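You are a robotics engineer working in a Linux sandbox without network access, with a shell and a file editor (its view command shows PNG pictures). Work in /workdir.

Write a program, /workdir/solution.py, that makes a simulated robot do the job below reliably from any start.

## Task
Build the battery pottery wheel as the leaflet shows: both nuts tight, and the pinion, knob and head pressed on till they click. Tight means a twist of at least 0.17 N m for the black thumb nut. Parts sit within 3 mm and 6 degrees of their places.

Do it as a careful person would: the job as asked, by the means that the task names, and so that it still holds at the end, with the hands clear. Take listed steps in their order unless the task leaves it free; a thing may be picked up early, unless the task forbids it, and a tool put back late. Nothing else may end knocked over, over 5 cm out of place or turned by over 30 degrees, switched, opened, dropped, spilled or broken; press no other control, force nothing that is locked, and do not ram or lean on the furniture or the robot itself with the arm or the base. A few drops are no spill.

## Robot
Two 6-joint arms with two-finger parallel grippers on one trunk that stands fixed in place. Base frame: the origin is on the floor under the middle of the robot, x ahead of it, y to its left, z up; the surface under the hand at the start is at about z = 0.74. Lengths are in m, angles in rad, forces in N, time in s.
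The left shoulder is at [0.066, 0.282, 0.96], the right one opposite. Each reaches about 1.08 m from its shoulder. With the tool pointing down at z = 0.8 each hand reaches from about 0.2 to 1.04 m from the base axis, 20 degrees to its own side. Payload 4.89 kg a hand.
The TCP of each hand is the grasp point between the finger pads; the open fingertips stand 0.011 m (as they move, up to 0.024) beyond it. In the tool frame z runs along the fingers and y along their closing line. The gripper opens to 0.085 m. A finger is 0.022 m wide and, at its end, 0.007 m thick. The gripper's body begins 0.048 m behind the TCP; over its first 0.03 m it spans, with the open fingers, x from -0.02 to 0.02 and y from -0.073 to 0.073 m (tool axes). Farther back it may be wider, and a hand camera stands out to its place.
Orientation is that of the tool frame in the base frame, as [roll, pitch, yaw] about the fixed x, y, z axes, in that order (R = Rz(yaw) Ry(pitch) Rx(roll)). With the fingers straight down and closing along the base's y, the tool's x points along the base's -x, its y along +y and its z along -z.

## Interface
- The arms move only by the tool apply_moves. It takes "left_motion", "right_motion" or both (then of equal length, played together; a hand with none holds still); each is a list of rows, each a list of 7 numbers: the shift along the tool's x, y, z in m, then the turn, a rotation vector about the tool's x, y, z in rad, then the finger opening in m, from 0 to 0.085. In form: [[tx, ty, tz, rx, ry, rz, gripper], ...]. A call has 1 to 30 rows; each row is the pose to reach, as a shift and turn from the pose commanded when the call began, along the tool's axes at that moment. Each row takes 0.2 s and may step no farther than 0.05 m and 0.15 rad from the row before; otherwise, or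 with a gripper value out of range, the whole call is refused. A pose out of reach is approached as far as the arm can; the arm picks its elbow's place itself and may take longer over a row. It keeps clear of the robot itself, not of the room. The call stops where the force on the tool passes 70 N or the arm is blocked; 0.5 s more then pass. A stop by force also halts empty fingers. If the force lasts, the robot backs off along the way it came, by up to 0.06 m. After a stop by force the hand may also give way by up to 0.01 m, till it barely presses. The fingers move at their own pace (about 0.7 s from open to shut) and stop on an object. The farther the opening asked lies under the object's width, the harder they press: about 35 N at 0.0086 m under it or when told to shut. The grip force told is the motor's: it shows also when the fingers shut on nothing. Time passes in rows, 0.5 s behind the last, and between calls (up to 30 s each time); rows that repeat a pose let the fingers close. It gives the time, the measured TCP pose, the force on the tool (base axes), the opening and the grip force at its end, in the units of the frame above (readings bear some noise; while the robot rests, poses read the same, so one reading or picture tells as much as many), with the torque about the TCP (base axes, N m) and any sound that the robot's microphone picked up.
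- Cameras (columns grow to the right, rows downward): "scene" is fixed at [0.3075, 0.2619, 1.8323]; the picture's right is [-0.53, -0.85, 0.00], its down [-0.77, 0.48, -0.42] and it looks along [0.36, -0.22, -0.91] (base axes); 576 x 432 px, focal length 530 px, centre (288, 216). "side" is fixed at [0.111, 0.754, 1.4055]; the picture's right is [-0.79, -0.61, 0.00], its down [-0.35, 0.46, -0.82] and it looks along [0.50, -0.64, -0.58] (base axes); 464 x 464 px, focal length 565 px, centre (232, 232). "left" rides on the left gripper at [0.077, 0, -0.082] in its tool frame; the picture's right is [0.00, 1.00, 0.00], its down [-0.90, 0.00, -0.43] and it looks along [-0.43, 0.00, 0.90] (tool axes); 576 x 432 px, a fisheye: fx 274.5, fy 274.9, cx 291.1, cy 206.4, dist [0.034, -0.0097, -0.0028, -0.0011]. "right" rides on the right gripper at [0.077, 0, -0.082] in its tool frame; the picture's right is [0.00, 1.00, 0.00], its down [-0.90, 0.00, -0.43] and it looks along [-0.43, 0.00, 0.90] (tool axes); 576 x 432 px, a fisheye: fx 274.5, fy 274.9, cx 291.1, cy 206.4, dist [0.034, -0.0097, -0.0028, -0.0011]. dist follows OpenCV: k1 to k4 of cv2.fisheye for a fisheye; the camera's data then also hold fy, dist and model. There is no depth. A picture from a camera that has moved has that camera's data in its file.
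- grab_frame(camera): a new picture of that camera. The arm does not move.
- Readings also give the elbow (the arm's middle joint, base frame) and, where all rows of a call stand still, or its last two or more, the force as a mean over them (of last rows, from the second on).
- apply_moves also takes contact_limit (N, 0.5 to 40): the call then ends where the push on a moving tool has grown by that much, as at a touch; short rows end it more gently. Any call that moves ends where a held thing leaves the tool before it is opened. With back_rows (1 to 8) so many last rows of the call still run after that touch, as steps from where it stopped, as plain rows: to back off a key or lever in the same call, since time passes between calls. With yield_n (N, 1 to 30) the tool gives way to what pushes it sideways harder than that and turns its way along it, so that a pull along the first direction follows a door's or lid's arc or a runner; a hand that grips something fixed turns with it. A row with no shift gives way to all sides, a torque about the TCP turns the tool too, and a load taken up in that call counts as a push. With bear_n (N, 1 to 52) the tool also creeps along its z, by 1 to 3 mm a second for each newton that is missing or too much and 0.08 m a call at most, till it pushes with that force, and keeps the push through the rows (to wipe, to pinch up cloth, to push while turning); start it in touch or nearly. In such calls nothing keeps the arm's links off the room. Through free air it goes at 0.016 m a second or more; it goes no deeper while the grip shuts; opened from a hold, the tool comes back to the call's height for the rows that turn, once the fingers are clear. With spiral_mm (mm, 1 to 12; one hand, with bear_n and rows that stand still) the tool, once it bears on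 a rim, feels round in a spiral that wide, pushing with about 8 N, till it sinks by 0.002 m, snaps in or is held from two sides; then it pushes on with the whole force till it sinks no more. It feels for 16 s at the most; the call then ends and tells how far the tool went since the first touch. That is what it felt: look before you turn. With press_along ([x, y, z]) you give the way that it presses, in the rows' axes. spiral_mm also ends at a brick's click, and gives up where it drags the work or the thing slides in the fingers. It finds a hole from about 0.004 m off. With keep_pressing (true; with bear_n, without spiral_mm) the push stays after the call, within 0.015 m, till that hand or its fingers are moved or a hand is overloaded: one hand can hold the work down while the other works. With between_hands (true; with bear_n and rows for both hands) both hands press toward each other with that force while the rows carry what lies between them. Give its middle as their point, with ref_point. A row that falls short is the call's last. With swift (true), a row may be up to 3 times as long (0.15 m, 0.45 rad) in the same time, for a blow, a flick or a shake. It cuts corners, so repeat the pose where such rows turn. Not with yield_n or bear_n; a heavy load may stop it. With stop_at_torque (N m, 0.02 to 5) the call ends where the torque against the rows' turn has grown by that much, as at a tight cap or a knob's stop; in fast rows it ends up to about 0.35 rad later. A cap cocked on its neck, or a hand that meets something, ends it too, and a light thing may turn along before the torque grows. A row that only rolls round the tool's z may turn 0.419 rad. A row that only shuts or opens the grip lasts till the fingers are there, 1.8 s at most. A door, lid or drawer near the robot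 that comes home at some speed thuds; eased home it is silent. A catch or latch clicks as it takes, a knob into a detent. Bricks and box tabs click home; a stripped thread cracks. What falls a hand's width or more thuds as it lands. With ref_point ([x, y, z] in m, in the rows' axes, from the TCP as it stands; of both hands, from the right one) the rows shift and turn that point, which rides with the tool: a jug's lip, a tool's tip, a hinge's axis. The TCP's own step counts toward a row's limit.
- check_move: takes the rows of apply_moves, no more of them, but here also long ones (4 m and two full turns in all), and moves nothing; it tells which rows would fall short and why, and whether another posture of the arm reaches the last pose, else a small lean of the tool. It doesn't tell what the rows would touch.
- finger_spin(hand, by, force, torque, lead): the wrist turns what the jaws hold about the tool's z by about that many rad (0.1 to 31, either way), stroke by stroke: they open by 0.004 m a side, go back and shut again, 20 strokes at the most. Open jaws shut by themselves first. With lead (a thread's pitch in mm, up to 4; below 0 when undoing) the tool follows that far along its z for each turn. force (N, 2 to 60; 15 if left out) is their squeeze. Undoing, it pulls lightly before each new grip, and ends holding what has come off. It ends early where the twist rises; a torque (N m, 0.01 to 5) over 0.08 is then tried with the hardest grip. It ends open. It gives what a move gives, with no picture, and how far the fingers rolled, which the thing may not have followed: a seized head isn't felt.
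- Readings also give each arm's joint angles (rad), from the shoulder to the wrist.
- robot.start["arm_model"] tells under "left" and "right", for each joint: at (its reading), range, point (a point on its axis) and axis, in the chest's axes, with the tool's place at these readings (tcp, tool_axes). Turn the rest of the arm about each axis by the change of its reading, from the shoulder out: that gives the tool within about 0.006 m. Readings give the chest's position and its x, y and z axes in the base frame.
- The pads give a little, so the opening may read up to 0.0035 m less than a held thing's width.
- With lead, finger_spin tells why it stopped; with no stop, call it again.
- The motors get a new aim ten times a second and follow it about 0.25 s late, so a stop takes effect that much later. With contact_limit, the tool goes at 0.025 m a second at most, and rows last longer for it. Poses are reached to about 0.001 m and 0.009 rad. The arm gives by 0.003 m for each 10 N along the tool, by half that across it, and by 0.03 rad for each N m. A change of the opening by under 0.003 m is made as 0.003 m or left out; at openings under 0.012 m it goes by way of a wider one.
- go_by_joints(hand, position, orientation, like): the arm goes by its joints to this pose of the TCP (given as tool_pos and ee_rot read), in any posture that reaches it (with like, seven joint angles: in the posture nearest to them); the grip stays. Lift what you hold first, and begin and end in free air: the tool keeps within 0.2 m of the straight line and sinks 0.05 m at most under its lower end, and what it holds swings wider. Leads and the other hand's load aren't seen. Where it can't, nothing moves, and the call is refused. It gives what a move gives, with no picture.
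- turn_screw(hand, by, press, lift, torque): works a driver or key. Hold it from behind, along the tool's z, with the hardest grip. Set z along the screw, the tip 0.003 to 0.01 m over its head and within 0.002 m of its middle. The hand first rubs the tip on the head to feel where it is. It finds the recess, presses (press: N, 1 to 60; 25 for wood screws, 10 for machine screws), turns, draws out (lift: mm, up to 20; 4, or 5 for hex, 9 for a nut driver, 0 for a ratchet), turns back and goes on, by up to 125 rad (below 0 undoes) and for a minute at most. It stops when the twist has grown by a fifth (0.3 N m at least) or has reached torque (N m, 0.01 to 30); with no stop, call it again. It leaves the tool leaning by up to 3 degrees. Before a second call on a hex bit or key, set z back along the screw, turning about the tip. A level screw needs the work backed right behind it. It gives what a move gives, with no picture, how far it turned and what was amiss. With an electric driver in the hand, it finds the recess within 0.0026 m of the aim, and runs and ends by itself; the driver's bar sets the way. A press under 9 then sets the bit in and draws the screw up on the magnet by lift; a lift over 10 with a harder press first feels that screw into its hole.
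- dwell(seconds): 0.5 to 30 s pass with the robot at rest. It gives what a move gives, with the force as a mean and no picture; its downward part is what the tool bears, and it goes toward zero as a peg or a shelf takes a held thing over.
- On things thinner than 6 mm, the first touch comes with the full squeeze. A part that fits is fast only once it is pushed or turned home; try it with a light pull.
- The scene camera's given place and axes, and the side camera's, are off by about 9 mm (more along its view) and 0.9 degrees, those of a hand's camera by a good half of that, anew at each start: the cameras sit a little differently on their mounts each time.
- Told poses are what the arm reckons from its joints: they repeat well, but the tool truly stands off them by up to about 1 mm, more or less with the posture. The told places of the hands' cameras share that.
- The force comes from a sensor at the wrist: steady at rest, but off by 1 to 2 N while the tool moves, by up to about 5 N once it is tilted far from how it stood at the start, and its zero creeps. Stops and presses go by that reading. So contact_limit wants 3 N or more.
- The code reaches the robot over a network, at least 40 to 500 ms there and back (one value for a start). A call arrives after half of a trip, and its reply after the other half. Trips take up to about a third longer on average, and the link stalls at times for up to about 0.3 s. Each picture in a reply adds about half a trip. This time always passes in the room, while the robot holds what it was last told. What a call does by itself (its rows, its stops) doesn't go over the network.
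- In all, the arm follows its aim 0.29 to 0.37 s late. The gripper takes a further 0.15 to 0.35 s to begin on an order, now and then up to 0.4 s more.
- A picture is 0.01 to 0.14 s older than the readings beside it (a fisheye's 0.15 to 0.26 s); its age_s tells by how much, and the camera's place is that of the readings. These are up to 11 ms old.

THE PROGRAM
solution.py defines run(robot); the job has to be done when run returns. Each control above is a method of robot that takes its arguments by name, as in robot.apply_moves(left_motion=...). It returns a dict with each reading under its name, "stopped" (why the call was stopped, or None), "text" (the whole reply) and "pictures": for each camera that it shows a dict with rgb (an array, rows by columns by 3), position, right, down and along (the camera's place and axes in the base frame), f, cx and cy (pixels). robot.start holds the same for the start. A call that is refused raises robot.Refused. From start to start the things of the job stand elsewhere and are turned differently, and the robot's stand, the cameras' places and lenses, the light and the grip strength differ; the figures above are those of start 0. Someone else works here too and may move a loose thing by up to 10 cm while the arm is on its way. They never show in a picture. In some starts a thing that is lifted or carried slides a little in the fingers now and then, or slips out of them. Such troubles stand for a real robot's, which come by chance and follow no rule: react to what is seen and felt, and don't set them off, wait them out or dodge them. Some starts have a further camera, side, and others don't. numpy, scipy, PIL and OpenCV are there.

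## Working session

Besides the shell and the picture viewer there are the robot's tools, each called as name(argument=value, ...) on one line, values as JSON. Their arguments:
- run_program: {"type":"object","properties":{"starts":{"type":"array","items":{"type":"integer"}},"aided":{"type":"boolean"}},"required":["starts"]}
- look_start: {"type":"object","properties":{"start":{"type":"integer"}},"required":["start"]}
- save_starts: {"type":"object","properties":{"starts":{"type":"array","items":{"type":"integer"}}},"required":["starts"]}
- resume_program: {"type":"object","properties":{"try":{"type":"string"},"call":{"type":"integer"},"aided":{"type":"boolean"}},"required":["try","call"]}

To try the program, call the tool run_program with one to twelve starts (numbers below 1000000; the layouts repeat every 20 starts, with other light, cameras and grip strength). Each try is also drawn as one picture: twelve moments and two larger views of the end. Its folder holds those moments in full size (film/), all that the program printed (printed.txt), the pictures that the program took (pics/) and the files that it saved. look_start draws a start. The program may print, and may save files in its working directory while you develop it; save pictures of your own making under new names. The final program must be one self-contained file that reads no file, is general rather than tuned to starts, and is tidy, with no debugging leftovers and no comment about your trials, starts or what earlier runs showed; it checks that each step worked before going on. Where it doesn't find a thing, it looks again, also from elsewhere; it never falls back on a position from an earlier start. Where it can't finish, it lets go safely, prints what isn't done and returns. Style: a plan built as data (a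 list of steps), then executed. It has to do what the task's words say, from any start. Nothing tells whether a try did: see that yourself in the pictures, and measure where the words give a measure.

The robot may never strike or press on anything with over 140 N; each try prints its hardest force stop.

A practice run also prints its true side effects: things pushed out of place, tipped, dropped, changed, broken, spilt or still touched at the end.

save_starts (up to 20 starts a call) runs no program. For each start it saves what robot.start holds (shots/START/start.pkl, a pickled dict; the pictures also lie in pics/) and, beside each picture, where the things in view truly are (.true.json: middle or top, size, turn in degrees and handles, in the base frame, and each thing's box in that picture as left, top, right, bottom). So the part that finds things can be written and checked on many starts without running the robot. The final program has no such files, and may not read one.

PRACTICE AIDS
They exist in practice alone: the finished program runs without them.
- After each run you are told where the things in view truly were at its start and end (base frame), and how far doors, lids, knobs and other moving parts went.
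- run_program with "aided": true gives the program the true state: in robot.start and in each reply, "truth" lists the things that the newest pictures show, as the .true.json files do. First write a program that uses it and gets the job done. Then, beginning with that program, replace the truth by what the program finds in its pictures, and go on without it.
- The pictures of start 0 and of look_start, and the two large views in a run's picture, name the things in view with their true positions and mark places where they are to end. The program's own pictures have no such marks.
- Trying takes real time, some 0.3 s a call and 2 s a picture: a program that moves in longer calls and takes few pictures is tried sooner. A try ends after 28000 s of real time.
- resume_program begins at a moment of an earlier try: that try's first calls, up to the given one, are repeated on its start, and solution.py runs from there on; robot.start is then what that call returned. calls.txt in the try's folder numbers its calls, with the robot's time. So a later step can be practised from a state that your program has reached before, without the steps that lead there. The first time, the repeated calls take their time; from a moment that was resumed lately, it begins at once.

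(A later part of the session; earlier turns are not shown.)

run_program(starts=[21,24,26,27])

```text
start 21: the program ran to its end; ended at 1514 s after 469 calls; force stops 0; side effects: none; picture: runs/014_start21/film.png
truly, at the start (base frame, m): wheel chassis middle [0.74, 0.15, 0.776], turned -90.0 degrees; battery pack middle [0.614, 0.419, 0.749], turned -106.0 degrees; blue speed control middle [0.763, 0.336, 0.77], turned 162.0 degrees; motor middle [0.678, 0.345, 0.758], turned -60.0 degrees; black spacer sleeve middle [0.674, 0.007, 0.754], turned -136.0 degrees; brass thrust bearing middle [0.612, 0.161, 0.744], turned -2.0 degrees; yellow idler gear middle [0.655, -0.076, 0.748], turned -29.0 degrees; spindle gear middle [0.78, -0.313, 0.763], turned 21.0 degrees; green wheel cover middle [0.967, 0.499, 0.775], turned -176.0 degrees; purple slip pan middle [0.947, -0.186, 0.753], turned -9.0 degrees; teal guide post middle [0.572, 0.3, 0.771], turned 89.0 degrees; teal guide arm middle [0.852, -0.091, 0.747], turned -112.0 degrees; red pinion middle [0.899, 0.129, 0.748], turned 91.0 degrees; black thumb nut middle [0.728, -0.063, 0.746], turned -162.0 degrees; black thumb nut middle [0.627, 0.04, 0.746], turned -53.0 degrees; white speed knob middle [0.748, 0.282, 0.748], turned -84.0 degrees
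truly, at the end (base frame, m): wheel chassis middle [0.737, 0.152, 0.776], turned -89.0 degrees; battery pack middle [0.701, 0.141, 0.765], turned -89.0 degrees; blue speed control middle [0.708, 0.089, 0.786], turned 92.0 degrees; motor middle [0.761, 0.125, 0.774], turned -149.0 degrees; black spacer sleeve middle [0.754, 0.15, 0.77], turned 166.0 degrees; brass thrust bearing middle [0.735, 0.187, 0.779], turned -66.0 degrees; yellow idler gear middle [0.754, 0.15, 0.792], turned -67.0 degrees; spindle gear middle [0.735, 0.187, 0.807], turned 48.0 degrees; green wheel cover middle [0.736, 0.152, 0.786], turned -89.0 degrees; purple slip pan middle [0.736, 0.187, 0.818], turned -23.0 degrees; teal guide post middle [0.771, 0.117, 0.836], turned 30.0 degrees; teal guide arm middle [0.76, 0.137, 0.857], turned 116.0 degrees; red pinion middle [0.761, 0.125, 0.792], turned 44.0 degrees; black thumb nut middle [0.69, 0.231, 0.811], turned -147.0 degrees; black thumb nut middle [0.784, 0.073, 0.811], turned -107.0 degrees; white speed knob middle [0.708, 0.089, 0.816], turned -6.0 degrees
The pottery wheel is built.

start 24: the program ran to its end; ended at 960 s after 309 calls; force stops 0; side effects: none; picture: runs/014_start24/film.png
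truly, at the start (base frame, m): wheel chassis middle [0.787, 0.136, 0.776], turned 91.0 degrees; battery pack middle [0.81, 0.306, 0.749], turned 13.0 degrees; blue speed control middle [0.616, 0.338, 0.77], turned 67.0 degrees; motor middle [0.533, 0.4, 0.758], turned -111.0 degrees; black spacer sleeve middle [0.758, 0.354, 0.754], turned -140.0 degrees; brass thrust bearing middle [0.639, -0.004, 0.744], turned 109.0 degrees; yellow idler gear middle [0.552, -0.07, 0.748], turned 101.0 degrees; spindle gear middle [0.6, 0.108, 0.763], turned 20.0 degrees; green wheel cover middle [0.821, 0.521, 0.775], turned 26.0 degrees; purple slip pan middle [0.801, -0.177, 0.753], turned -10.0 degrees; teal guide post middle [0.621, -0.306, 0.771], turned 45.0 degrees; teal guide arm middle [0.873, -0.03, 0.747], turned -104.0 degrees; red pinion middle [0.673, 0.407, 0.748], turned -73.0 degrees; black thumb nut middle [0.551, 0.18, 0.746], turned 62.0 degrees; black thumb nut middle [0.613, -0.204, 0.746], turned 152.0 degrees; white speed knob middle [0.646, 0.197, 0.748], turned -177.0 degrees
truly, at the end (base frame, m): wheel chassis middle [0.786, 0.136, 0.776], turned 90.0 degrees; battery pack middle [0.822, 0.146, 0.765], turned 89.0 degrees; blue speed control middle [0.816, 0.198, 0.786], turned -91.0 degrees; motor middle [0.762, 0.164, 0.774], turned 144.0 degrees; black spacer sleeve middle [0.769, 0.138, 0.77], turned 145.0 degrees; brass thrust bearing middle [0.785, 0.101, 0.779], turned 93.0 degrees; yellow idler gear middle [0.769, 0.138, 0.792], turned 70.0 degrees; spindle gear middle [0.785, 0.101, 0.807], turned 16.0 degrees; green wheel cover middle [0.786, 0.136, 0.786], turned 90.0 degrees; purple slip pan middle [0.787, 0.101, 0.818], turned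 5.0 degrees; teal guide post middle [0.753, 0.171, 0.836], turned 134.0 degrees; teal guide arm middle [0.763, 0.149, 0.856], turned -65.0 degrees; red pinion middle [0.762, 0.164, 0.792], turned -146.0 degrees; black thumb nut middle [0.83, 0.056, 0.811], turned 46.0 degrees; black thumb nut middle [0.741, 0.216, 0.811], turned -179.0 degrees; white speed knob middle [0.816, 0.198, 0.816], turned -164.0 degrees
The pottery wheel is built.

start 26: the program ran to its end; ended at 899 s after 299 calls; force stops 0; side effects: none; picture: runs/014_start26/film.png
truly, at the start (base frame, m): wheel chassis middle [0.769, 0.055, 0.776], turned -114.0 degrees; battery pack middle [0.531, -0.014, 0.749], turned 56.0 degrees; blue speed control middle [0.725, 0.223, 0.77], turned 147.0 degrees; motor middle [0.7, 0.286, 0.758], turned -15.0 degrees; black spacer sleeve middle [0.833, -0.133, 0.754], turned -2.0 degrees; brass thrust bearing middle [0.576, -0.227, 0.744], turned -68.0 degrees; yellow idler gear middle [0.623, 0.026, 0.748], turned 56.0 degrees; spindle gear middle [0.614, -0.053, 0.763], turned -55.0 degrees; green wheel cover middle [0.625, 0.426, 0.775], turned 35.0 degrees; purple slip pan middle [0.628, -0.389, 0.753], turned 107.0 degrees; teal guide post middle [0.747, -0.307, 0.771], turned -12.0 degrees; teal guide arm middle [0.598, -0.158, 0.747], turned 81.0 degrees; red pinion middle [0.574, 0.123, 0.748], turned -140.0 degrees; black thumb nut middle [0.525, -0.121, 0.746], turned -83.0 degrees; black thumb nut middle [0.866, -0.33, 0.746], turned 48.0 degrees; white speed knob middle [0.641, 0.178, 0.748], turned 45.0 degrees
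truly, at the end (base frame, m): wheel chassis middle [0.769, 0.056, 0.776], turned -114.0 degrees; battery pack middle [0.733, 0.061, 0.765], turned -114.0 degrees; blue speed control middle [0.717, 0.011, 0.786], turned -114.0 degrees; motor middle [0.78, 0.02, 0.774], turned 36.0 degrees; black spacer sleeve middle [0.784, 0.047, 0.77], turned 65.0 degrees; brass thrust bearing middle [0.783, 0.087, 0.779], turned -48.0 degrees; yellow idler gear middle [0.784, 0.047, 0.792], turned 97.0 degrees; spindle gear middle [0.783, 0.087, 0.807], turned -40.0 degrees; green wheel cover middle [0.77, 0.056, 0.786], turned -114.0 degrees; purple slip pan middle [0.785, 0.087, 0.818], turned 144.0 degrees; teal guide post middle [0.786, 0.009, 0.836], turned 70.0 degrees; teal guide arm middle [0.785, 0.031, 0.857], turned 91.0 degrees; red pinion middle [0.78, 0.02, 0.792], turned 146.0 degrees; black thumb nut middle [0.761, 0.147, 0.811], turned -59.0 degrees; black thumb nut middle [0.778, -0.036, 0.811], turned 57.0 degrees; white speed knob middle [0.717, 0.011, 0.816], turned 36.0 degrees
The pottery wheel is built.

start 27: the program ran to its end; ended at 980 s after 316 calls; force stops 0; side effects: none; picture: runs/014_start27/film.png
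truly, at the start (base frame, m): wheel chassis middle [0.799, 0.171, 0.776], turned -168.0 degrees; battery pack middle [0.74, 0.468, 0.749], turned 156.0 degrees; blue speed control middle [0.639, 0.306, 0.77], turned -130.0 degrees; motor middle [0.586, 0.057, 0.758], turned 131.0 degrees; black spacer sleeve middle [0.668, 0.163, 0.754], turned 3.0 degrees; brass thrust bearing middle [0.873, -0.146, 0.744], turned -25.0 degrees; yellow idler gear middle [0.646, 0.403, 0.748], turned -73.0 degrees; spindle gear middle [0.684, -0.064, 0.763], turned 84.0 degrees; green wheel cover middle [0.882, 0.533, 0.775], turned 90.0 degrees; purple slip pan middle [0.912, -0.266, 0.753], turned -13.0 degrees; teal guide post middle [0.723, 0.055, 0.771], turned -95.0 degrees; teal guide arm middle [0.682, -0.145, 0.747], turned -138.0 degrees; red pinion middle [0.847, 0.29, 0.748], turned -116.0 degrees; black thumb nut middle [0.793, 0.023, 0.746], turned 68.0 degrees; black thumb nut middle [0.629, -0.256, 0.746], turned 80.0 degrees; white speed knob middle [0.754, 0.403, 0.748], turned -20.0 degrees
truly, at the end (base frame, m): wheel chassis middle [0.8, 0.171, 0.776], turned -168.0 degrees; battery pack middle [0.783, 0.204, 0.765], turned -167.0 degrees; blue speed control middle [0.733, 0.186, 0.786], turned -168.0 degrees; motor middle [0.778, 0.141, 0.774], turned 159.0 degrees; black spacer sleeve middle [0.802, 0.153, 0.77], turned 31.0 degrees; brass thrust bearing middle [0.834, 0.178, 0.779], turned 16.0 degrees; yellow idler gear middle [0.802, 0.154, 0.792], turned -55.0 degrees; spindle gear middle [0.834, 0.178, 0.807], turned 105.0 degrees; green wheel cover middle [0.8, 0.17, 0.786], turned -167.0 degrees; purple slip pan middle [0.834, 0.178, 0.818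], turned 15.0 degrees; teal guide post middle [0.774, 0.13, 0.836], turned 22.0 degrees; teal guide arm middle [0.793, 0.145, 0.856], turned 37.0 degrees; red pinion middle [0.778, 0.141, 0.792], turned -36.0 degrees; black thumb nut middle [0.868, 0.232, 0.811], turned 124.0 degrees; black thumb nut middle [0.731, 0.109, 0.811], turned 90.0 degrees; white speed knob middle [0.733, 0.186, 0.816], turned -37.0 degrees
The pottery wheel is built.
```

View /workdir/runs/014_start21/film.png

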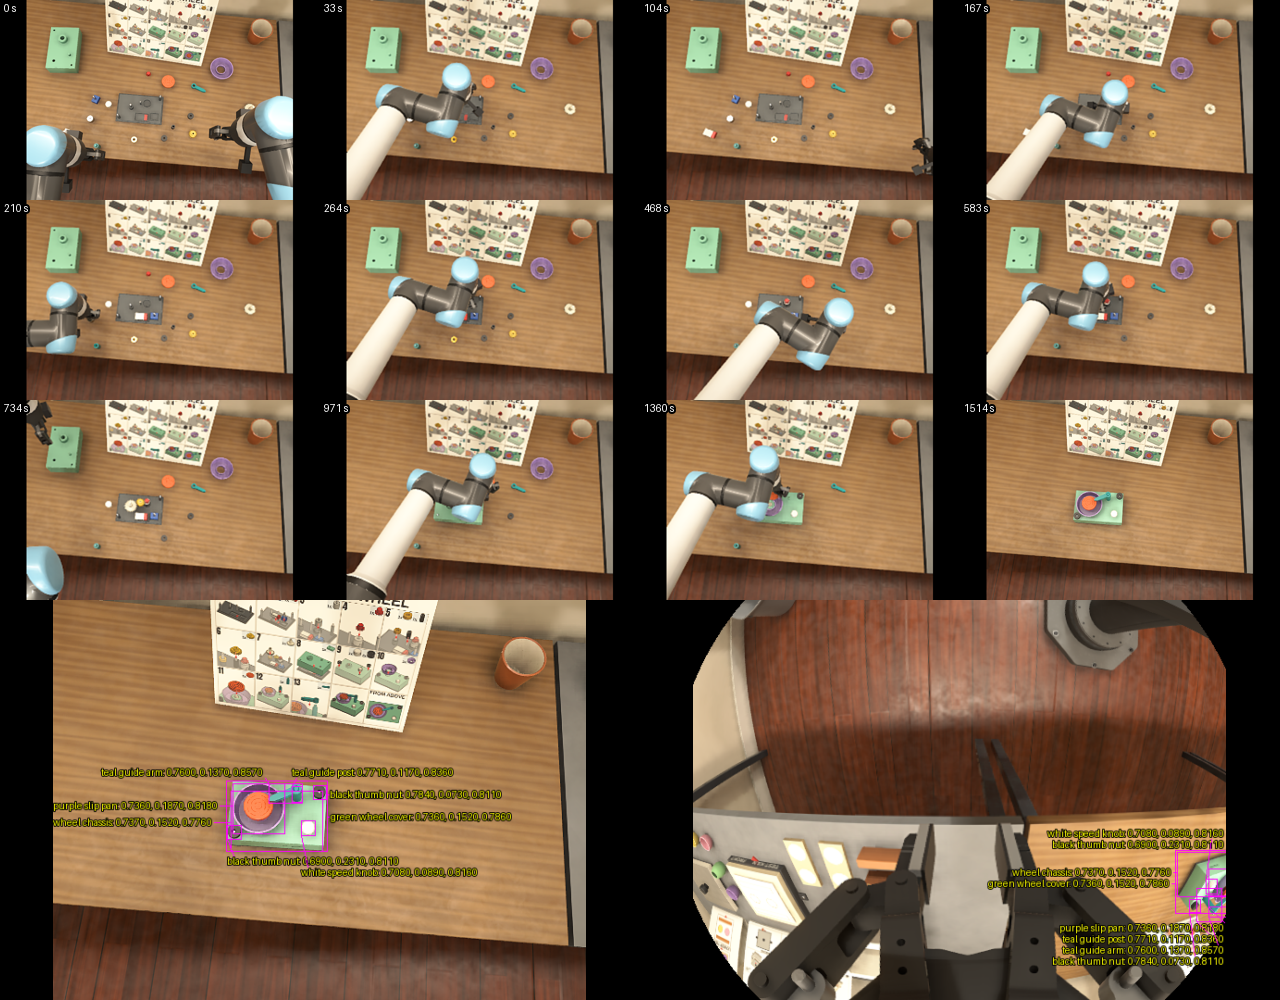

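```bash
cd /workdir; cp solution.py tmp/solution_014.py; ls runs/014_start21; head -5 runs/014_start21/calls.txt | cut -c1-200; grep -n -i -E "left the tool|thud|short|blocked" runs/014_start2*/calls.txt | cut -c1-220 | head -20
```

```text
calls.txt
film
film.png
pics
printed.txt
solution.py
1 3.7 s apply_moves
2 5.7 s apply_moves
3 6.0 s grab_frame
4 8.6 s apply_moves
5 8.9 s grab_frame
```

```bash
cd /workdir; for s in 21 24 27; do echo $s; awk '{d=$2-p; if(d>12) printf "%s:%s(+%.0f %s) ",$1,$2,d,substr($4,1,6); p=$2}' runs/014_start$s/calls.txt; echo; done; ls runs/014_start21/pics/*.png | wc -l;  ls runs/014_start26/pics/*.png | wc -l; cat dev/mont.py
```

```text
21
31:103.9(+36 apply_) 38:148.7(+34 apply_) 121:308.4(+15 apply_) 127:351.0(+34 apply_) 134:382.8(+19 apply_) 141:428.3(+36 apply_) 148:468.1(+30 apply_) 155:495.8(+18 apply_) 241:671.3(+15 apply_) 248:694.3(+13 apply_) 263:733.6(+15 apply_) 270:756.6(+13 apply_) 314:906.3(+67 finger) 315:971.4(+65 finger) 316:1007.7(+36 finger) 331:1098.3(+67 finger) 332:1163.0(+65 finger) 333:1198.5(+36 finger) 367:1285.0(+18 apply_) 388:1336.1(+18 apply_) 409:1386.9(+18 apply_) 430:1437.7(+18 apply_) 
24
31:105.7(+35 apply_) 165:346.4(+13 apply_) 172:370.7(+15 apply_) 217:515.4(+66 finger) 218:580.0(+65 finger) 219:616.1(+36 finger) 234:704.1(+66 finger) 235:768.0(+64 finger) 236:803.8(+36 finger) 270:887.2(+17 apply_) 
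27
31:105.7(+35 apply_) 204:467.4(+66 finger) 205:531.0(+64 finger) 206:566.1(+35 finger) 222:615.6(+19 apply_) 229:638.3(+13 apply_) 240:721.2(+68 finger) 241:787.0(+66 finger) 242:822.1(+35 finger) 276:906.6(+17 apply_) 
158
100
import sys, cv2, numpy as np
def montage(ims,cols,out=None,labels=None):
    h=max(i.shape[0] for i in ims); w=max(i.shape[1] for i in ims); rows=(len(ims)+cols-1)//cols
    W=np.zeros((h*rows,w*cols,3),np.uint8)
    for k,i in enumerate(ims):
        if i.ndim==2: i=np.dstack([i]*3)
        y,x=h*(k//cols),w*(k%cols); W[y:y+i.shape[0],x:x+i.shape[1]]=i
        if labels: cv2.putText(W,str(labels[k]),(x+3,y+14),0,0.45,(0,255,255),1,cv2.LINE_AA)
    if out: cv2.imwrite(out,W[...,::-1])
    return W
if __name__=='__main__':
    cols=int(sys.argv[1]); sc=float(sys.argv[2]); fs=sys.argv[3:]
    montage([cv2.resize(cv2.imread(f)[...,::-1],None,fx=sc,fy=sc,interpolation=cv2.INTER_AREA if sc<1 else cv2.INTER_CUBIC) for f in fs],cols,'/workdir/tmp/a.png',[f.split('/')[-1][:-4] for f in fs])
```

```bash
cd /workdir; ls runs/014_start21/pics/*.png | sed 's/.*\///' | tail -50 | tr '\n' ' '; python dev/mont.py 8 0.27 $(ls runs/014_start21/pics/*.png | tail -46 | head -40)
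```

```text
328_left.png 330_left.png 332_left.png 340_left.png 342_left.png 345_left.png 347_left.png 349_left.png 359_left.png 361_left.png 364_left.png 367_left.png 369_left.png 379_left.png 382_right.png 385_right.png 387_right.png 390_right.png 396_right.png 399_left.png 402_left.png 404_left.png 406_left.png 410_left.png 421_left.png 424_left.png 426_left.png 428_left.png 432_left.png 442_left.png 445_left.png 448_left.png 450_left.png 454_left.png 464_left.png 467_left.png 469_left.png 471_left.png 475_left.png 482_left.png 484_left.png 487_left.png 489_left.png 491_left.png 497_left.png 500_right.png 503_right.png 506_right.png 508_right.png 514_right.png 
```

View /workdir/tmp/a.png

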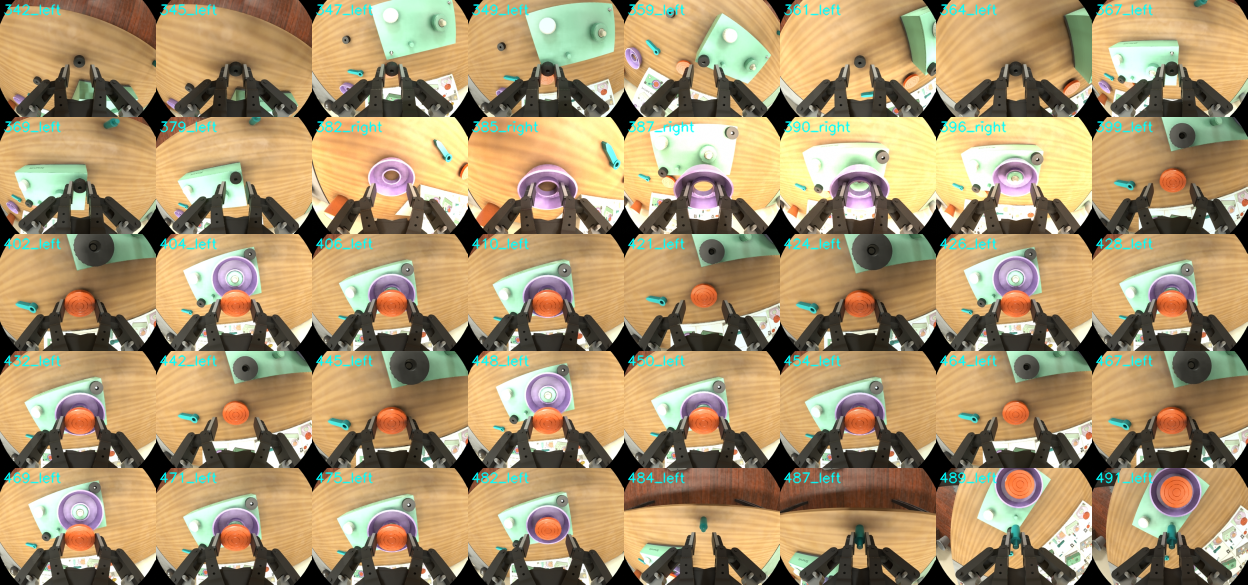

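```bash
cd /workdir; cat > solution.py <<'E'
import sys; sys.path.insert(0,'/workdir/dev')
import harness
def run(robot): harness.run(robot)
E
```

```text
(no output)
```

run_program(starts=[21,22,23,25,28,30,31,34], aided=true)

```text
start 21: the program ran to its end; ended at 1742 s after 503 calls; force stops 0; side effects: none; picture: runs/015_start21/film.png
truly, at the start (base frame, m): wheel chassis middle [0.74, 0.15, 0.776], turned -90.0 degrees; battery pack middle [0.614, 0.419, 0.749], turned -106.0 degrees; blue speed control middle [0.763, 0.336, 0.77], turned 162.0 degrees; motor middle [0.678, 0.345, 0.758], turned -60.0 degrees; black spacer sleeve middle [0.674, 0.007, 0.754], turned -136.0 degrees; brass thrust bearing middle [0.612, 0.161, 0.744], turned -2.0 degrees; yellow idler gear middle [0.655, -0.076, 0.748], turned -29.0 degrees; spindle gear middle [0.78, -0.313, 0.763], turned 21.0 degrees; green wheel cover middle [0.967, 0.499, 0.775], turned -176.0 degrees; purple slip pan middle [0.947, -0.186, 0.753], turned -9.0 degrees; teal guide post middle [0.572, 0.3, 0.771], turned 89.0 degrees; teal guide arm middle [0.852, -0.091, 0.747], turned -112.0 degrees; red pinion middle [0.899, 0.129, 0.748], turned 91.0 degrees; black thumb nut middle [0.728, -0.063, 0.746], turned -162.0 degrees; black thumb nut middle [0.627, 0.04, 0.746], turned -53.0 degrees; white speed knob middle [0.748, 0.282, 0.748], turned -84.0 degrees
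truly, at the end (base frame, m): wheel chassis middle [0.737, 0.151, 0.776], turned -89.0 degrees; battery pack middle [0.701, 0.141, 0.765], turned -89.0 degrees; blue speed control middle [0.709, 0.088, 0.786], turned 91.0 degrees; motor middle [0.762, 0.124, 0.774], turned -151.0 degrees; black spacer sleeve middle [0.754, 0.15, 0.77], turned 166.0 degrees; brass thrust bearing middle [0.736, 0.186, 0.779], turned -88.0 degrees; yellow idler gear middle [0.754, 0.149, 0.792], turned -67.0 degrees; spindle gear middle [0.736, 0.186, 0.807], turned 49.0 degrees; green wheel cover middle [0.738, 0.151, 0.786], turned -89.0 degrees; purple slip pan middle [0.738, 0.187, 0.818], turned -21.0 degrees; teal guide post middle [0.772, 0.116, 0.836], turned 29.0 degrees; teal guide arm middle [0.761, 0.137, 0.857], turned 116.0 degrees; red pinion middle [0.762, 0.124, 0.792], turned 44.0 degrees; black thumb nut middle [0.69, 0.23, 0.811], turned -146.0 degrees; black thumb nut middle [0.784, 0.072, 0.811], turned -95.0 degrees; white speed knob middle [0.709, 0.088, 0.816], turned -5.0 degrees
The pottery wheel is built.
sim 1741.5 real 3103 cpu 660 pics 178

start 22: the program ran to its end; ended at 1303 s after 483 calls; force stops 0; side effects: none; picture: runs/015_start22/film.png
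truly, at the start (base frame, m): wheel chassis middle [0.69, -0.05, 0.776], turned -90.0 degrees; battery pack middle [0.57, 0.302, 0.749], turned -169.0 degrees; blue speed control middle [0.524, 0.215, 0.77], turned -146.0 degrees; motor middle [0.813, 0.027, 0.758], turned -63.0 degrees; black spacer sleeve middle [0.752, -0.181, 0.754], turned 29.0 degrees; brass thrust bearing middle [0.553, -0.396, 0.744], turned -86.0 degrees; yellow idler gear middle [0.536, -0.135, 0.748], turned 121.0 degrees; spindle gear middle [0.828, -0.134, 0.763], turned -50.0 degrees; green wheel cover middle [0.759, 0.195, 0.775], turned -97.0 degrees; purple slip pan middle [0.884, -0.392, 0.753], turned 90.0 degrees; teal guide post middle [0.816, -0.196, 0.771], turned 94.0 degrees; teal guide arm middle [0.738, -0.371, 0.747], turned -107.0 degrees; red pinion middle [0.597, 0.17, 0.748], turned -107.0 degrees; black thumb nut middle [0.785, -0.267, 0.746], turned 83.0 degrees; black thumb nut middle [0.588, -0.35, 0.746], turned 79.0 degrees; white speed knob middle [0.725, 0.379, 0.748], turned -42.0 degrees
truly, at the end (base frame, m): wheel chassis middle [0.675, -0.046, 0.776], turned -82.0 degrees; battery pack middle [0.641, -0.06, 0.765], turned -82.0 degrees; blue speed control middle [0.654, -0.111, 0.786], turned 98.0 degrees; motor middle [0.703, -0.069, 0.774], turned -112.0 degrees; black spacer sleeve middle [0.692, -0.045, 0.77], turned -157.0 degrees; brass thrust bearing middle [0.67, -0.011, 0.779], turned -8.0 degrees; yellow idler gear middle [0.692, -0.045, 0.792], turned -153.0 degrees; spindle gear middle [0.67, -0.011, 0.807], turned -64.0 degrees; green wheel cover middle [0.675, -0.046, 0.786], turned -82.0 degrees; purple slip pan middle [0.671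, -0.012, 0.818], turned 125.0 degrees; teal guide post middle [0.816, -0.196, 0.771], turned 94.0 degrees; teal guide arm middle [0.738, -0.371, 0.747], turned -107.0 degrees; red pinion middle [0.703, -0.069, 0.792], turned -155.0 degrees; black thumb nut middle [0.73, -0.119, 0.811], turned 62.0 degrees; black thumb nut middle [0.619, 0.028, 0.811], turned 103.0 degrees; white speed knob middle [0.654, -0.111, 0.816], turned -78.0 degrees
Stopped: the wheel head could not be put in. Not put in: wheel head, guide post, guide arm.
sim 1302.7 real 2990 cpu 124 pics 138

start 23: the program ran to its end; ended at 1169 s after 458 calls; force stops 0; side effects: none; picture: runs/015_start23/film.png
truly, at the start (base frame, m): wheel chassis middle [0.725, 0.042, 0.776], turned -93.0 degrees; battery pack middle [0.678, 0.383, 0.749], turned -9.0 degrees; blue speed control middle [0.608, 0.236, 0.77], turned 95.0 degrees; motor middle [0.763, 0.197, 0.758], turned 106.0 degrees; black spacer sleeve middle [0.655, 0.193, 0.754], turned -89.0 degrees; brass thrust bearing middle [0.874, 0.099, 0.744], turned 80.0 degrees; yellow idler gear middle [0.535, -0.045, 0.748], turned 92.0 degrees; spindle gear middle [0.688, -0.255, 0.763], turned -123.0 degrees; green wheel cover middle [0.855, 0.409, 0.775], turned 43.0 degrees; purple slip pan middle [0.802, -0.271, 0.753], turned 86.0 degrees; teal guide post middle [0.562, -0.346, 0.771], turned 97.0 degrees; teal guide arm middle [0.56, -0.131, 0.747], turned -8.0 degrees; red pinion middle [0.552, 0.311, 0.748], turned -135.0 degrees; black thumb nut middle [0.623, -0.246, 0.746], turned -5.0 degrees; black thumb nut middle [0.618, -0.071, 0.746], turned 149.0 degrees; white speed knob middle [0.522, 0.072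, 0.748], turned 152.0 degrees
truly, at the end (base frame, m): wheel chassis middle [0.723, 0.044, 0.776], turned -92.0 degrees; battery pack middle [0.687, 0.035, 0.765], turned -92.0 degrees; blue speed control middle [0.691, -0.018, 0.786], turned 88.0 degrees; motor middle [0.746, 0.015, 0.774], turned 15.0 degrees; black spacer sleeve middle [0.74, 0.041, 0.77], turned -135.0 degrees; brass thrust bearing middle [0.724, 0.079, 0.779], turned 3.0 degrees; yellow idler gear middle [0.74, 0.041, 0.792], turned 59.0 degrees; spindle gear middle [0.724, 0.079, 0.807], turned -99.0 degrees; green wheel cover middle [0.723, 0.043, 0.786], turned -92.0 degrees; purple slip pan middle [0.724, 0.078, 0.818], turned 114.0 degrees; teal guide post middle [0.562, -0.346, 0.771], turned 97.0 degrees; teal guide arm middle [0.56, -0.131, 0.747], turned -8.0 degrees; red pinion middle [0.746, 0.015, 0.792], turned 158.0 degrees; black thumb nut middle [0.765, -0.037, 0.811], turned -9.0 degrees; black thumb nut middle [0.68, 0.125, 0.811], turned 149.0 degrees; white speed knob middle [0.691, -0.018, 0.816], turned 164.0 degrees
Stopped: the wheel head could not be put in. Not put in: wheel head, guide post, guide arm.
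sim 1168.5 real 2630 cpu 113 pics 131

start 25: the program ran to its end; ended at 992 s after 319 calls; force stops 0; side effects: none; picture: runs/015_start25/film.png
truly, at the start (base frame, m): wheel chassis middle [0.795, -0.035, 0.776], turned -2.0 degrees; battery pack middle [0.67, 0.098, 0.749], turned 34.0 degrees; blue speed control middle [0.807, 0.117, 0.77], turned 120.0 degrees; motor middle [0.759, 0.209, 0.758], turned -75.0 degrees; black spacer sleeve middle [0.618, -0.365, 0.754], turned 33.0 degrees; brass thrust bearing middle [0.684, -0.159, 0.744], turned 41.0 degrees; yellow idler gear middle [0.874, 0.146, 0.748], turned -146.0 degrees; spindle gear middle [0.692, -0.397, 0.763], turned -142.0 degrees; green wheel cover middle [0.779, 0.349, 0.775], turned -164.0 degrees; purple slip pan middle [0.934, -0.326, 0.753], turned -131.0 degrees; teal guide post middle [0.593, -0.132, 0.771], turned -32.0 degrees; teal guide arm middle [0.656, -0.287, 0.747], turned -113.0 degrees; red pinion middle [0.758, 0.106, 0.748], turned -70.0 degrees; black thumb nut middle [0.613, -0.015, 0.746], turned -80.0 degrees; black thumb nut middle [0.758, -0.307, 0.746], turned 95.0 degrees; white speed knob middle [0.587, 0.085, 0.748], turned -118.0 degrees
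truly, at the end (base frame, m): wheel chassis middle [0.769, -0.024, 0.776], turned -1.0 degrees; battery pack middle [0.778, -0.059, 0.765], turned -1.0 degrees; blue speed control middle [0.83, -0.055, 0.786], turned 179.0 degrees; motor middle [0.797, 0.0, 0.774], turned -44.0 degrees; black spacer sleeve middle [0.771, -0.006, 0.77], turned 63.0 degrees; brass thrust bearing middle [0.734, -0.023, 0.779], turned 9.0 degrees; yellow idler gear middle [0.771, -0.006, 0.792], turned -110.0 degrees; spindle gear middle [0.733, -0.023, 0.807], turned -119.0 degrees; green wheel cover middle [0.769, -0.024, 0.786], turned -1.0 degrees; purple slip pan middle [0.734, -0.022, 0.818], turned -102.0 degrees; teal guide post middle [0.805, 0.009, 0.836], turned -32.0 degrees; teal guide arm middle [0.784, 0.0, 0.857], turned -156.0 degrees; red pinion middle [0.797, 0.0, 0.792], turned -57.0 degrees; black thumb nut middle [0.849, 0.02, 0.811], turned -101.0 degrees; black thumb nut middle [0.688, -0.068, 0.811], turned 107.0 degrees; white speed knob middle [0.83, -0.055, 0.816], turned -133.0 degrees
The pottery wheel is built.
sim 992.0 real 1930 cpu 161 pics 103

start 28: the program ran to its end; ended at 1262 s after 471 calls; force stops 0; side effects: none; picture: runs/015_start28/film.png
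truly, at the start (base frame, m): wheel chassis middle [0.613, 0.04, 0.776], turned 93.0 degrees; battery pack middle [0.567, 0.236, 0.749], turned -93.0 degrees; blue speed control middle [0.515, 0.287, 0.77], turned -137.0 degrees; motor middle [0.48, -0.057, 0.758], turned -121.0 degrees; black spacer sleeve middle [0.642, -0.208, 0.754], turned -125.0 degrees; brass thrust bearing middle [0.456, -0.303, 0.744], turned 166.0 degrees; yellow idler gear middle [0.486, 0.114, 0.748], turned 98.0 degrees; spindle gear middle [0.661, -0.14, 0.763], turned -92.0 degrees; green wheel cover middle [0.742, 0.314, 0.775], turned 166.0 degrees; purple slip pan middle [0.671, -0.448, 0.753], turned -137.0 degrees; teal guide post middle [0.726, -0.19, 0.771], turned 73.0 degrees; teal guide arm middle [0.542, -0.156, 0.747], turned 165.0 degrees; red pinion middle [0.474, -0.001, 0.748], turned 0.0 degrees; black thumb nut middle [0.594, -0.25, 0.746], turned 13.0 degrees; black thumb nut middle [0.676, -0.292, 0.746], turned -175.0 degrees; white speed knob middle [0.755, 0.131, 0.748], turned 27.0 degrees
truly, at the end (base frame, m): wheel chassis middle [0.598, 0.033, 0.776], turned 85.0 degrees; battery pack middle [0.635, 0.04, 0.765], turned 85.0 degrees; blue speed control middle [0.634, 0.092, 0.786], turned 85.0 degrees; motor middle [0.577, 0.063, 0.774], turned -172.0 degrees; black spacer sleeve middle [0.581, 0.037, 0.77], turned -69.0 degrees; brass thrust bearing middle [0.594, -0.001, 0.779], turned -107.0 degrees; yellow idler gear middle [0.581, 0.037, 0.792], turned 36.0 degrees; spindle gear middle [0.595, -0.002, 0.807], turned -91.0 degrees; green wheel cover middle [0.598, 0.033, 0.786], turned 85.0 degrees; purple slip pan middle [0.595, -0.001, 0.818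], turned -96.0 degrees; teal guide post middle [0.726, -0.19, 0.771], turned 73.0 degrees; teal guide arm middle [0.542, -0.156, 0.747], turned 165.0 degrees; red pinion middle [0.577, 0.063, 0.792], turned -31.0 degrees; black thumb nut middle [0.56, 0.117, 0.811], turned 24.0 degrees; black thumb nut middle [0.635, -0.051, 0.811], turned -178.0 degrees; white speed knob middle [0.634, 0.092, 0.816], turned 23.0 degrees
Stopped: the wheel head could not be put in. Not put in: wheel head, guide post, guide arm.
sim 1261.9 real 2827 cpu 116 pics 132

start 30: the program ran to its end; ended at 1186 s after 408 calls; force stops 0; side effects: none; picture: runs/015_start30/film.png
truly, at the start (base frame, m): wheel chassis middle [0.544, 0.168, 0.776], turned 154.0 degrees; battery pack middle [0.477, 0.388, 0.749], turned -92.0 degrees; blue speed control middle [0.7, 0.322, 0.77], turned 166.0 degrees; motor middle [0.54, 0.345, 0.758], turned -81.0 degrees; black spacer sleeve middle [0.429, 0.301, 0.754], turned 146.0 degrees; brass thrust bearing middle [0.665, 0.029, 0.744], turned 45.0 degrees; yellow idler gear middle [0.561, -0.078, 0.748], turned -2.0 degrees; spindle gear middle [0.448, -0.013, 0.763], turned 25.0 degrees; green wheel cover middle [0.767, 0.524, 0.775], turned -136.0 degrees; purple slip pan middle [0.688, -0.122, 0.753], turned 72.0 degrees; teal guide post middle [0.775, 0.2, 0.771], turned -43.0 degrees; teal guide arm middle [0.544, -0.175, 0.747], turned -144.0 degrees; red pinion middle [0.722, 0.217, 0.748], turned -106.0 degrees; black thumb nut middle [0.748, 0.098, 0.746], turned 100.0 degrees; black thumb nut middle [0.477, -0.188, 0.746], turned 39.0 degrees; white speed knob middle [0.476, 0.486, 0.748], turned -46.0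 degrees
truly, at the end (base frame, m): wheel chassis middle [0.549, 0.165, 0.776], turned 153.0 degrees; battery pack middle [0.556, 0.202, 0.765], turned 153.0 degrees; blue speed control middle [0.506, 0.22, 0.786], turned 153.0 degrees; motor middle [0.513, 0.157, 0.774], turned -107.0 degrees; black spacer sleeve middle [0.539, 0.151, 0.77], turned 133.0 degrees; brass thrust bearing middle [0.58, 0.15, 0.779], turned 35.0 degrees; yellow idler gear middle [0.539, 0.151, 0.792], turned 13.0 degrees; spindle gear middle [0.579, 0.15, 0.807], turned 41.0 degrees; green wheel cover middle [0.548, 0.166, 0.786], turned 153.0 degrees; purple slip pan middle [0.579, 0.151, 0.818], turned 90.0 degrees; teal guide post middle [0.502, 0.151, 0.836], turned -55.0 degrees; teal guide arm middle [0.526, 0.151, 0.856], turned -1.0 degrees; red pinion middle [0.513, 0.157, 0.792], turned -106.0 degrees; black thumb nut middle [0.457, 0.161, 0.811], turned 88.0 degrees; black thumb nut middle [0.64, 0.17, 0.811], turned 44.0 degrees; white speed knob middle [0.506, 0.22, 0.816], turned -87.0 degrees
The pottery wheel is built.
sim 1186.1 real 2465 cpu 111 pics 124

start 31: the program ran to its end; ended at 941 s after 319 calls; force stops 0; side effects: none; picture: runs/015_start31/film.png
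truly, at the start (base frame, m): wheel chassis middle [0.69, 0.1, 0.776], turned -90.0 degrees; battery pack middle [0.794, 0.198, 0.749], turned -11.0 degrees; blue speed control middle [0.61, 0.391, 0.77], turned -169.0 degrees; motor middle [0.585, 0.278, 0.758], turned -135.0 degrees; black spacer sleeve middle [0.534, -0.09, 0.754], turned -119.0 degrees; brass thrust bearing middle [0.586, -0.04, 0.744], turned -40.0 degrees; yellow idler gear middle [0.734, -0.259, 0.748], turned 86.0 degrees; spindle gear middle [0.809, 0.013, 0.763], turned 174.0 degrees; green wheel cover middle [0.857, 0.451, 0.775], turned 172.0 degrees; purple slip pan middle [0.85, -0.234, 0.753], turned 74.0 degrees; teal guide post middle [0.632, -0.04, 0.771], turned -23.0 degrees; teal guide arm middle [0.607, -0.312, 0.747], turned -44.0 degrees; red pinion middle [0.829, 0.103, 0.748], turned 19.0 degrees; black thumb nut middle [0.585, 0.052, 0.746], turned 119.0 degrees; black thumb nut middle [0.597, -0.176, 0.746], turned 13.0 degrees; white speed knob middle [0.806, 0.309, 0.748], turned 87.0 degrees
truly, at the end (base frame, m): wheel chassis middle [0.689, 0.099, 0.776], turned -90.0 degrees; battery pack middle [0.653, 0.089, 0.765], turned -90.0 degrees; blue speed control middle [0.659, 0.036, 0.786], turned 90.0 degrees; motor middle [0.713, 0.071, 0.774], turned 135.0 degrees; black spacer sleeve middle [0.706, 0.097, 0.77], turned -164.0 degrees; brass thrust bearing middle [0.688, 0.134, 0.779], turned 34.0 degrees; yellow idler gear middle [0.706, 0.097, 0.792], turned -157.0 degrees; spindle gear middle [0.688, 0.134, 0.807], turned 167.0 degrees; green wheel cover middle [0.689, 0.099, 0.786], turned -90.0 degrees; purple slip pan middle [0.689, 0.134, 0.818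], turned 104.0 degrees; teal guide post middle [0.723, 0.063, 0.836], turned 7.0 degrees; teal guide arm middle [0.713, 0.084, 0.857], turned 116.0 degrees; red pinion middle [0.713, 0.071, 0.792], turned -29.0 degrees; black thumb nut middle [0.644, 0.179, 0.811], turned 94.0 degrees; black thumb nut middle [0.734, 0.019, 0.811], turned 10.0 degrees; white speed knob middle [0.659, 0.036, 0.816], turned 72.0 degrees
The pottery wheel is built.
sim 940.9 real 1868 cpu 95 pics 101

start 34: the program ran to its end; ended at 1272 s after 463 calls; force stops 0; side effects: none; picture: runs/015_start34/film.png
truly, at the start (base frame, m): wheel chassis middle [0.579, 0.042, 0.776], turned -83.0 degrees; battery pack middle [0.521, 0.365, 0.749], turned -31.0 degrees; blue speed control middle [0.482, 0.219, 0.77], turned -101.0 degrees; motor middle [0.54, 0.429, 0.758], turned 164.0 degrees; black spacer sleeve middle [0.679, -0.178, 0.754], turned 67.0 degrees; brass thrust bearing middle [0.686, 0.198, 0.744], turned 174.0 degrees; yellow idler gear middle [0.721, 0.048, 0.748], turned -41.0 degrees; spindle gear middle [0.486, -0.294, 0.763], turned 147.0 degrees; green wheel cover middle [0.785, 0.428, 0.775], turned -102.0 degrees; purple slip pan middle [0.715, -0.27, 0.753], turned -116.0 degrees; teal guide post middle [0.442, -0.061, 0.771], turned 5.0 degrees; teal guide arm middle [0.58, -0.298, 0.747], turned -150.0 degrees; red pinion middle [0.663, 0.299, 0.748], turned -21.0 degrees; black thumb nut middle [0.536, -0.163, 0.746], turned 37.0 degrees; black thumb nut middle [0.622, -0.116, 0.746], turned -111.0 degrees; white speed knob middle [0.768, 0.17, 0.748], turned -178.0 degrees
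truly, at the end (base frame, m): wheel chassis middle [0.57, 0.038, 0.776], turned -75.0 degrees; battery pack middle [0.538, 0.019, 0.765], turned -75.0 degrees; blue speed control middle [0.558, -0.03, 0.786], turned 105.0 degrees; motor middle [0.601, 0.017, 0.774], turned 71.0 degrees; black spacer sleeve middle [0.587, 0.04, 0.77], turned 39.0 degrees; brass thrust bearing middle [0.561, 0.072, 0.779], turned 116.0 degrees; yellow idler gear middle [0.587, 0.04, 0.792], turned -55.0 degrees; spindle gear middle [0.561, 0.072, 0.807], turned -176.0 degrees; green wheel cover middle [0.57, 0.037, 0.786], turned -75.0 degrees; purple slip pan middle [0.561, 0.071, 0.818], turned -72.0 degrees; teal guide post middle [0.442, -0.061, 0.771], turned 5.0 degrees; teal guide arm middle [0.58, -0.298, 0.747], turned -150.0 degrees; red pinion middle [0.601, 0.017, 0.792], turned -79.0 degrees; black thumb nut middle [0.506, 0.104, 0.811], turned 56.0 degrees; black thumb nut middle [0.634, -0.028, 0.811], turned 179.0 degrees; white speed knob middle [0.558, -0.03, 0.816], turned 167.0 degrees
Stopped: the wheel head could not be put in. Not put in: wheel head, guide post, guide arm.
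sim 1271.5 real 3046 cpu 108 pics 130
```

```bash
cd /workdir; n=$(grep -n "way wheel head" runs/015_start23/notes.txt | head -1 | cut -d: -f1); sed -n "$n,+42p" runs/015_start23/notes.txt | grep -v -E "chassis|truth" | cut -c1-130; for s in 21 22 23 25 28 30 31 34; do echo "== $s"; grep TROUBLE runs/015_start$s/notes.txt | sed 's/.*TROUBLE//' | uniq -c | tr '\n' ';' | cut -c1-600; echo; done
```

```text
[243 753s p81] way wheel head right 6.35 0
[245 757s p82] see wheel head 0.52 [0.2 0.9 0. 0. 0. 0. ]
[248 761s p83] held 0 0.0556 [ -0.2  0.5 32.4 -2. -3140.2  0.8]
[250 764s p84] load 0.48 0.25 0.48 0.23 0.42 0.0886
[252 767s p85] load 0.45 0.30 0.45 0.30 0.12 -2.46
[252 767s p85] onto [-0.2 0. 0. 0. 0. -0. ]
[254 771s p85] down [ 0. -0.3 6.6 -1.1 -0.6 -0.5]
[255 772s p85] felt [ 0.1 -0.1 5.8 -3.1 -3.6 -0.5]
[256 772s p86] load 0.48 0.24 0.48 0.23 0.06336 -6.62
[256 772s p86] felt [ 0.1 -0.1 5.8 -3.1 -3.6 -0.5]
[257 779s p86] felt [ -0.5 -2.4 7.3 20.1 -10.6 1.6]
[259 781s p86] TROUBLE the wheel head did not go in
[261 787s p86] put down [855.7 -39.4 740. ] 0.18
[264 790s p86] way wheel head right 6.35 0
[266 792s p87] see wheel head 0.56 [-0. -0.1 0. 0. 0. 0. ]
[269 797s p88] held 0 0.0556 [ 0.2 0.6 32.2 1.6 3136.3 -4.2]
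[271 800s p89] load 0.49 0.21 0.49 0.21 0.46 0.11
[273 802s p90] load 0.50 0.19 0.50 0.18 0.08314 -2.23
[273 802s p90] onto [0. 0.1 0. 0. 0. 0. ]
[275 806s p90] down [ 0.3 -0.4 6.6 -0.9 -0.2 -0.4]
[276 808s p90] felt [ 0.7 -0.4 6. -0.9 -2.2 -0.4]
[277 808s p91] load 0.52 0.14 0.52 0.14 0.08652 -1.38
[277 808s p91] felt [ 0.7 -0.4 6. -0.9 -2.2 -0.4]
[278 825s p91] felt [ -0.3 -1.5 5.8 13.2 -17.2 0.7]
[280 827s p91] TROUBLE the wheel head did not go in
[282 833s p91] put down [855.9 -39.2 739.7] 0.64
[285 836s p91] way wheel head right 6.35 0
[287 838s p92] see wheel head 0.58 [-0.1 -0.3 0. 0. 0. 0. ]
[290 842s p93] held 0 0.0556 [ 0.1 0.5 32.2 1.5 3138.7 0.3]
[292 846s p94] load 0.49 0.14 0.50 0.12 0.08831 -3.05
[294 848s p95] load 0.48 0.19 0.49 0.18 0.15 -0.94
[294 848s p95] onto [-0. 0.3 0. 0. 0. -0. ]
[296 852s p95] down [-0.1 -0.5 6.8 -1.8 -2.9 -0.2]
[297 853s p95] felt [ 0.1 -0.4 5.8 -1.8 -4.9 -0.2]
[298 853s p96] load 0.51 0.13 0.51 0.13 0.0579 -3.17
[298 853s p96] felt [ 0.1 -0.4 5.8 -1.8 -4.9 -0.2]
[299 871s p96] felt [ -2.1 0.6 5.5 5.1 -24. -22.2]
== 21
      2  the cover is not where it should be;      1  the wheel head did not go in;      1  the guide arm is not where it should be;

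== 22
      1  the speed knob is not where it should be;     10  the wheel head did not go in;

== 23
     10  the wheel head did not go in;

== 25
      1  the slip pan is not where it should be;

== 28
     10  the wheel head did not go in;

== 30
      3  the wheel head did not go in;      1  the wheel head is not where it should be;      1  the wheel head did not go in;

== 31
      1  the wheel head did not go in;

== 34
     10  the wheel head did not go in;
```

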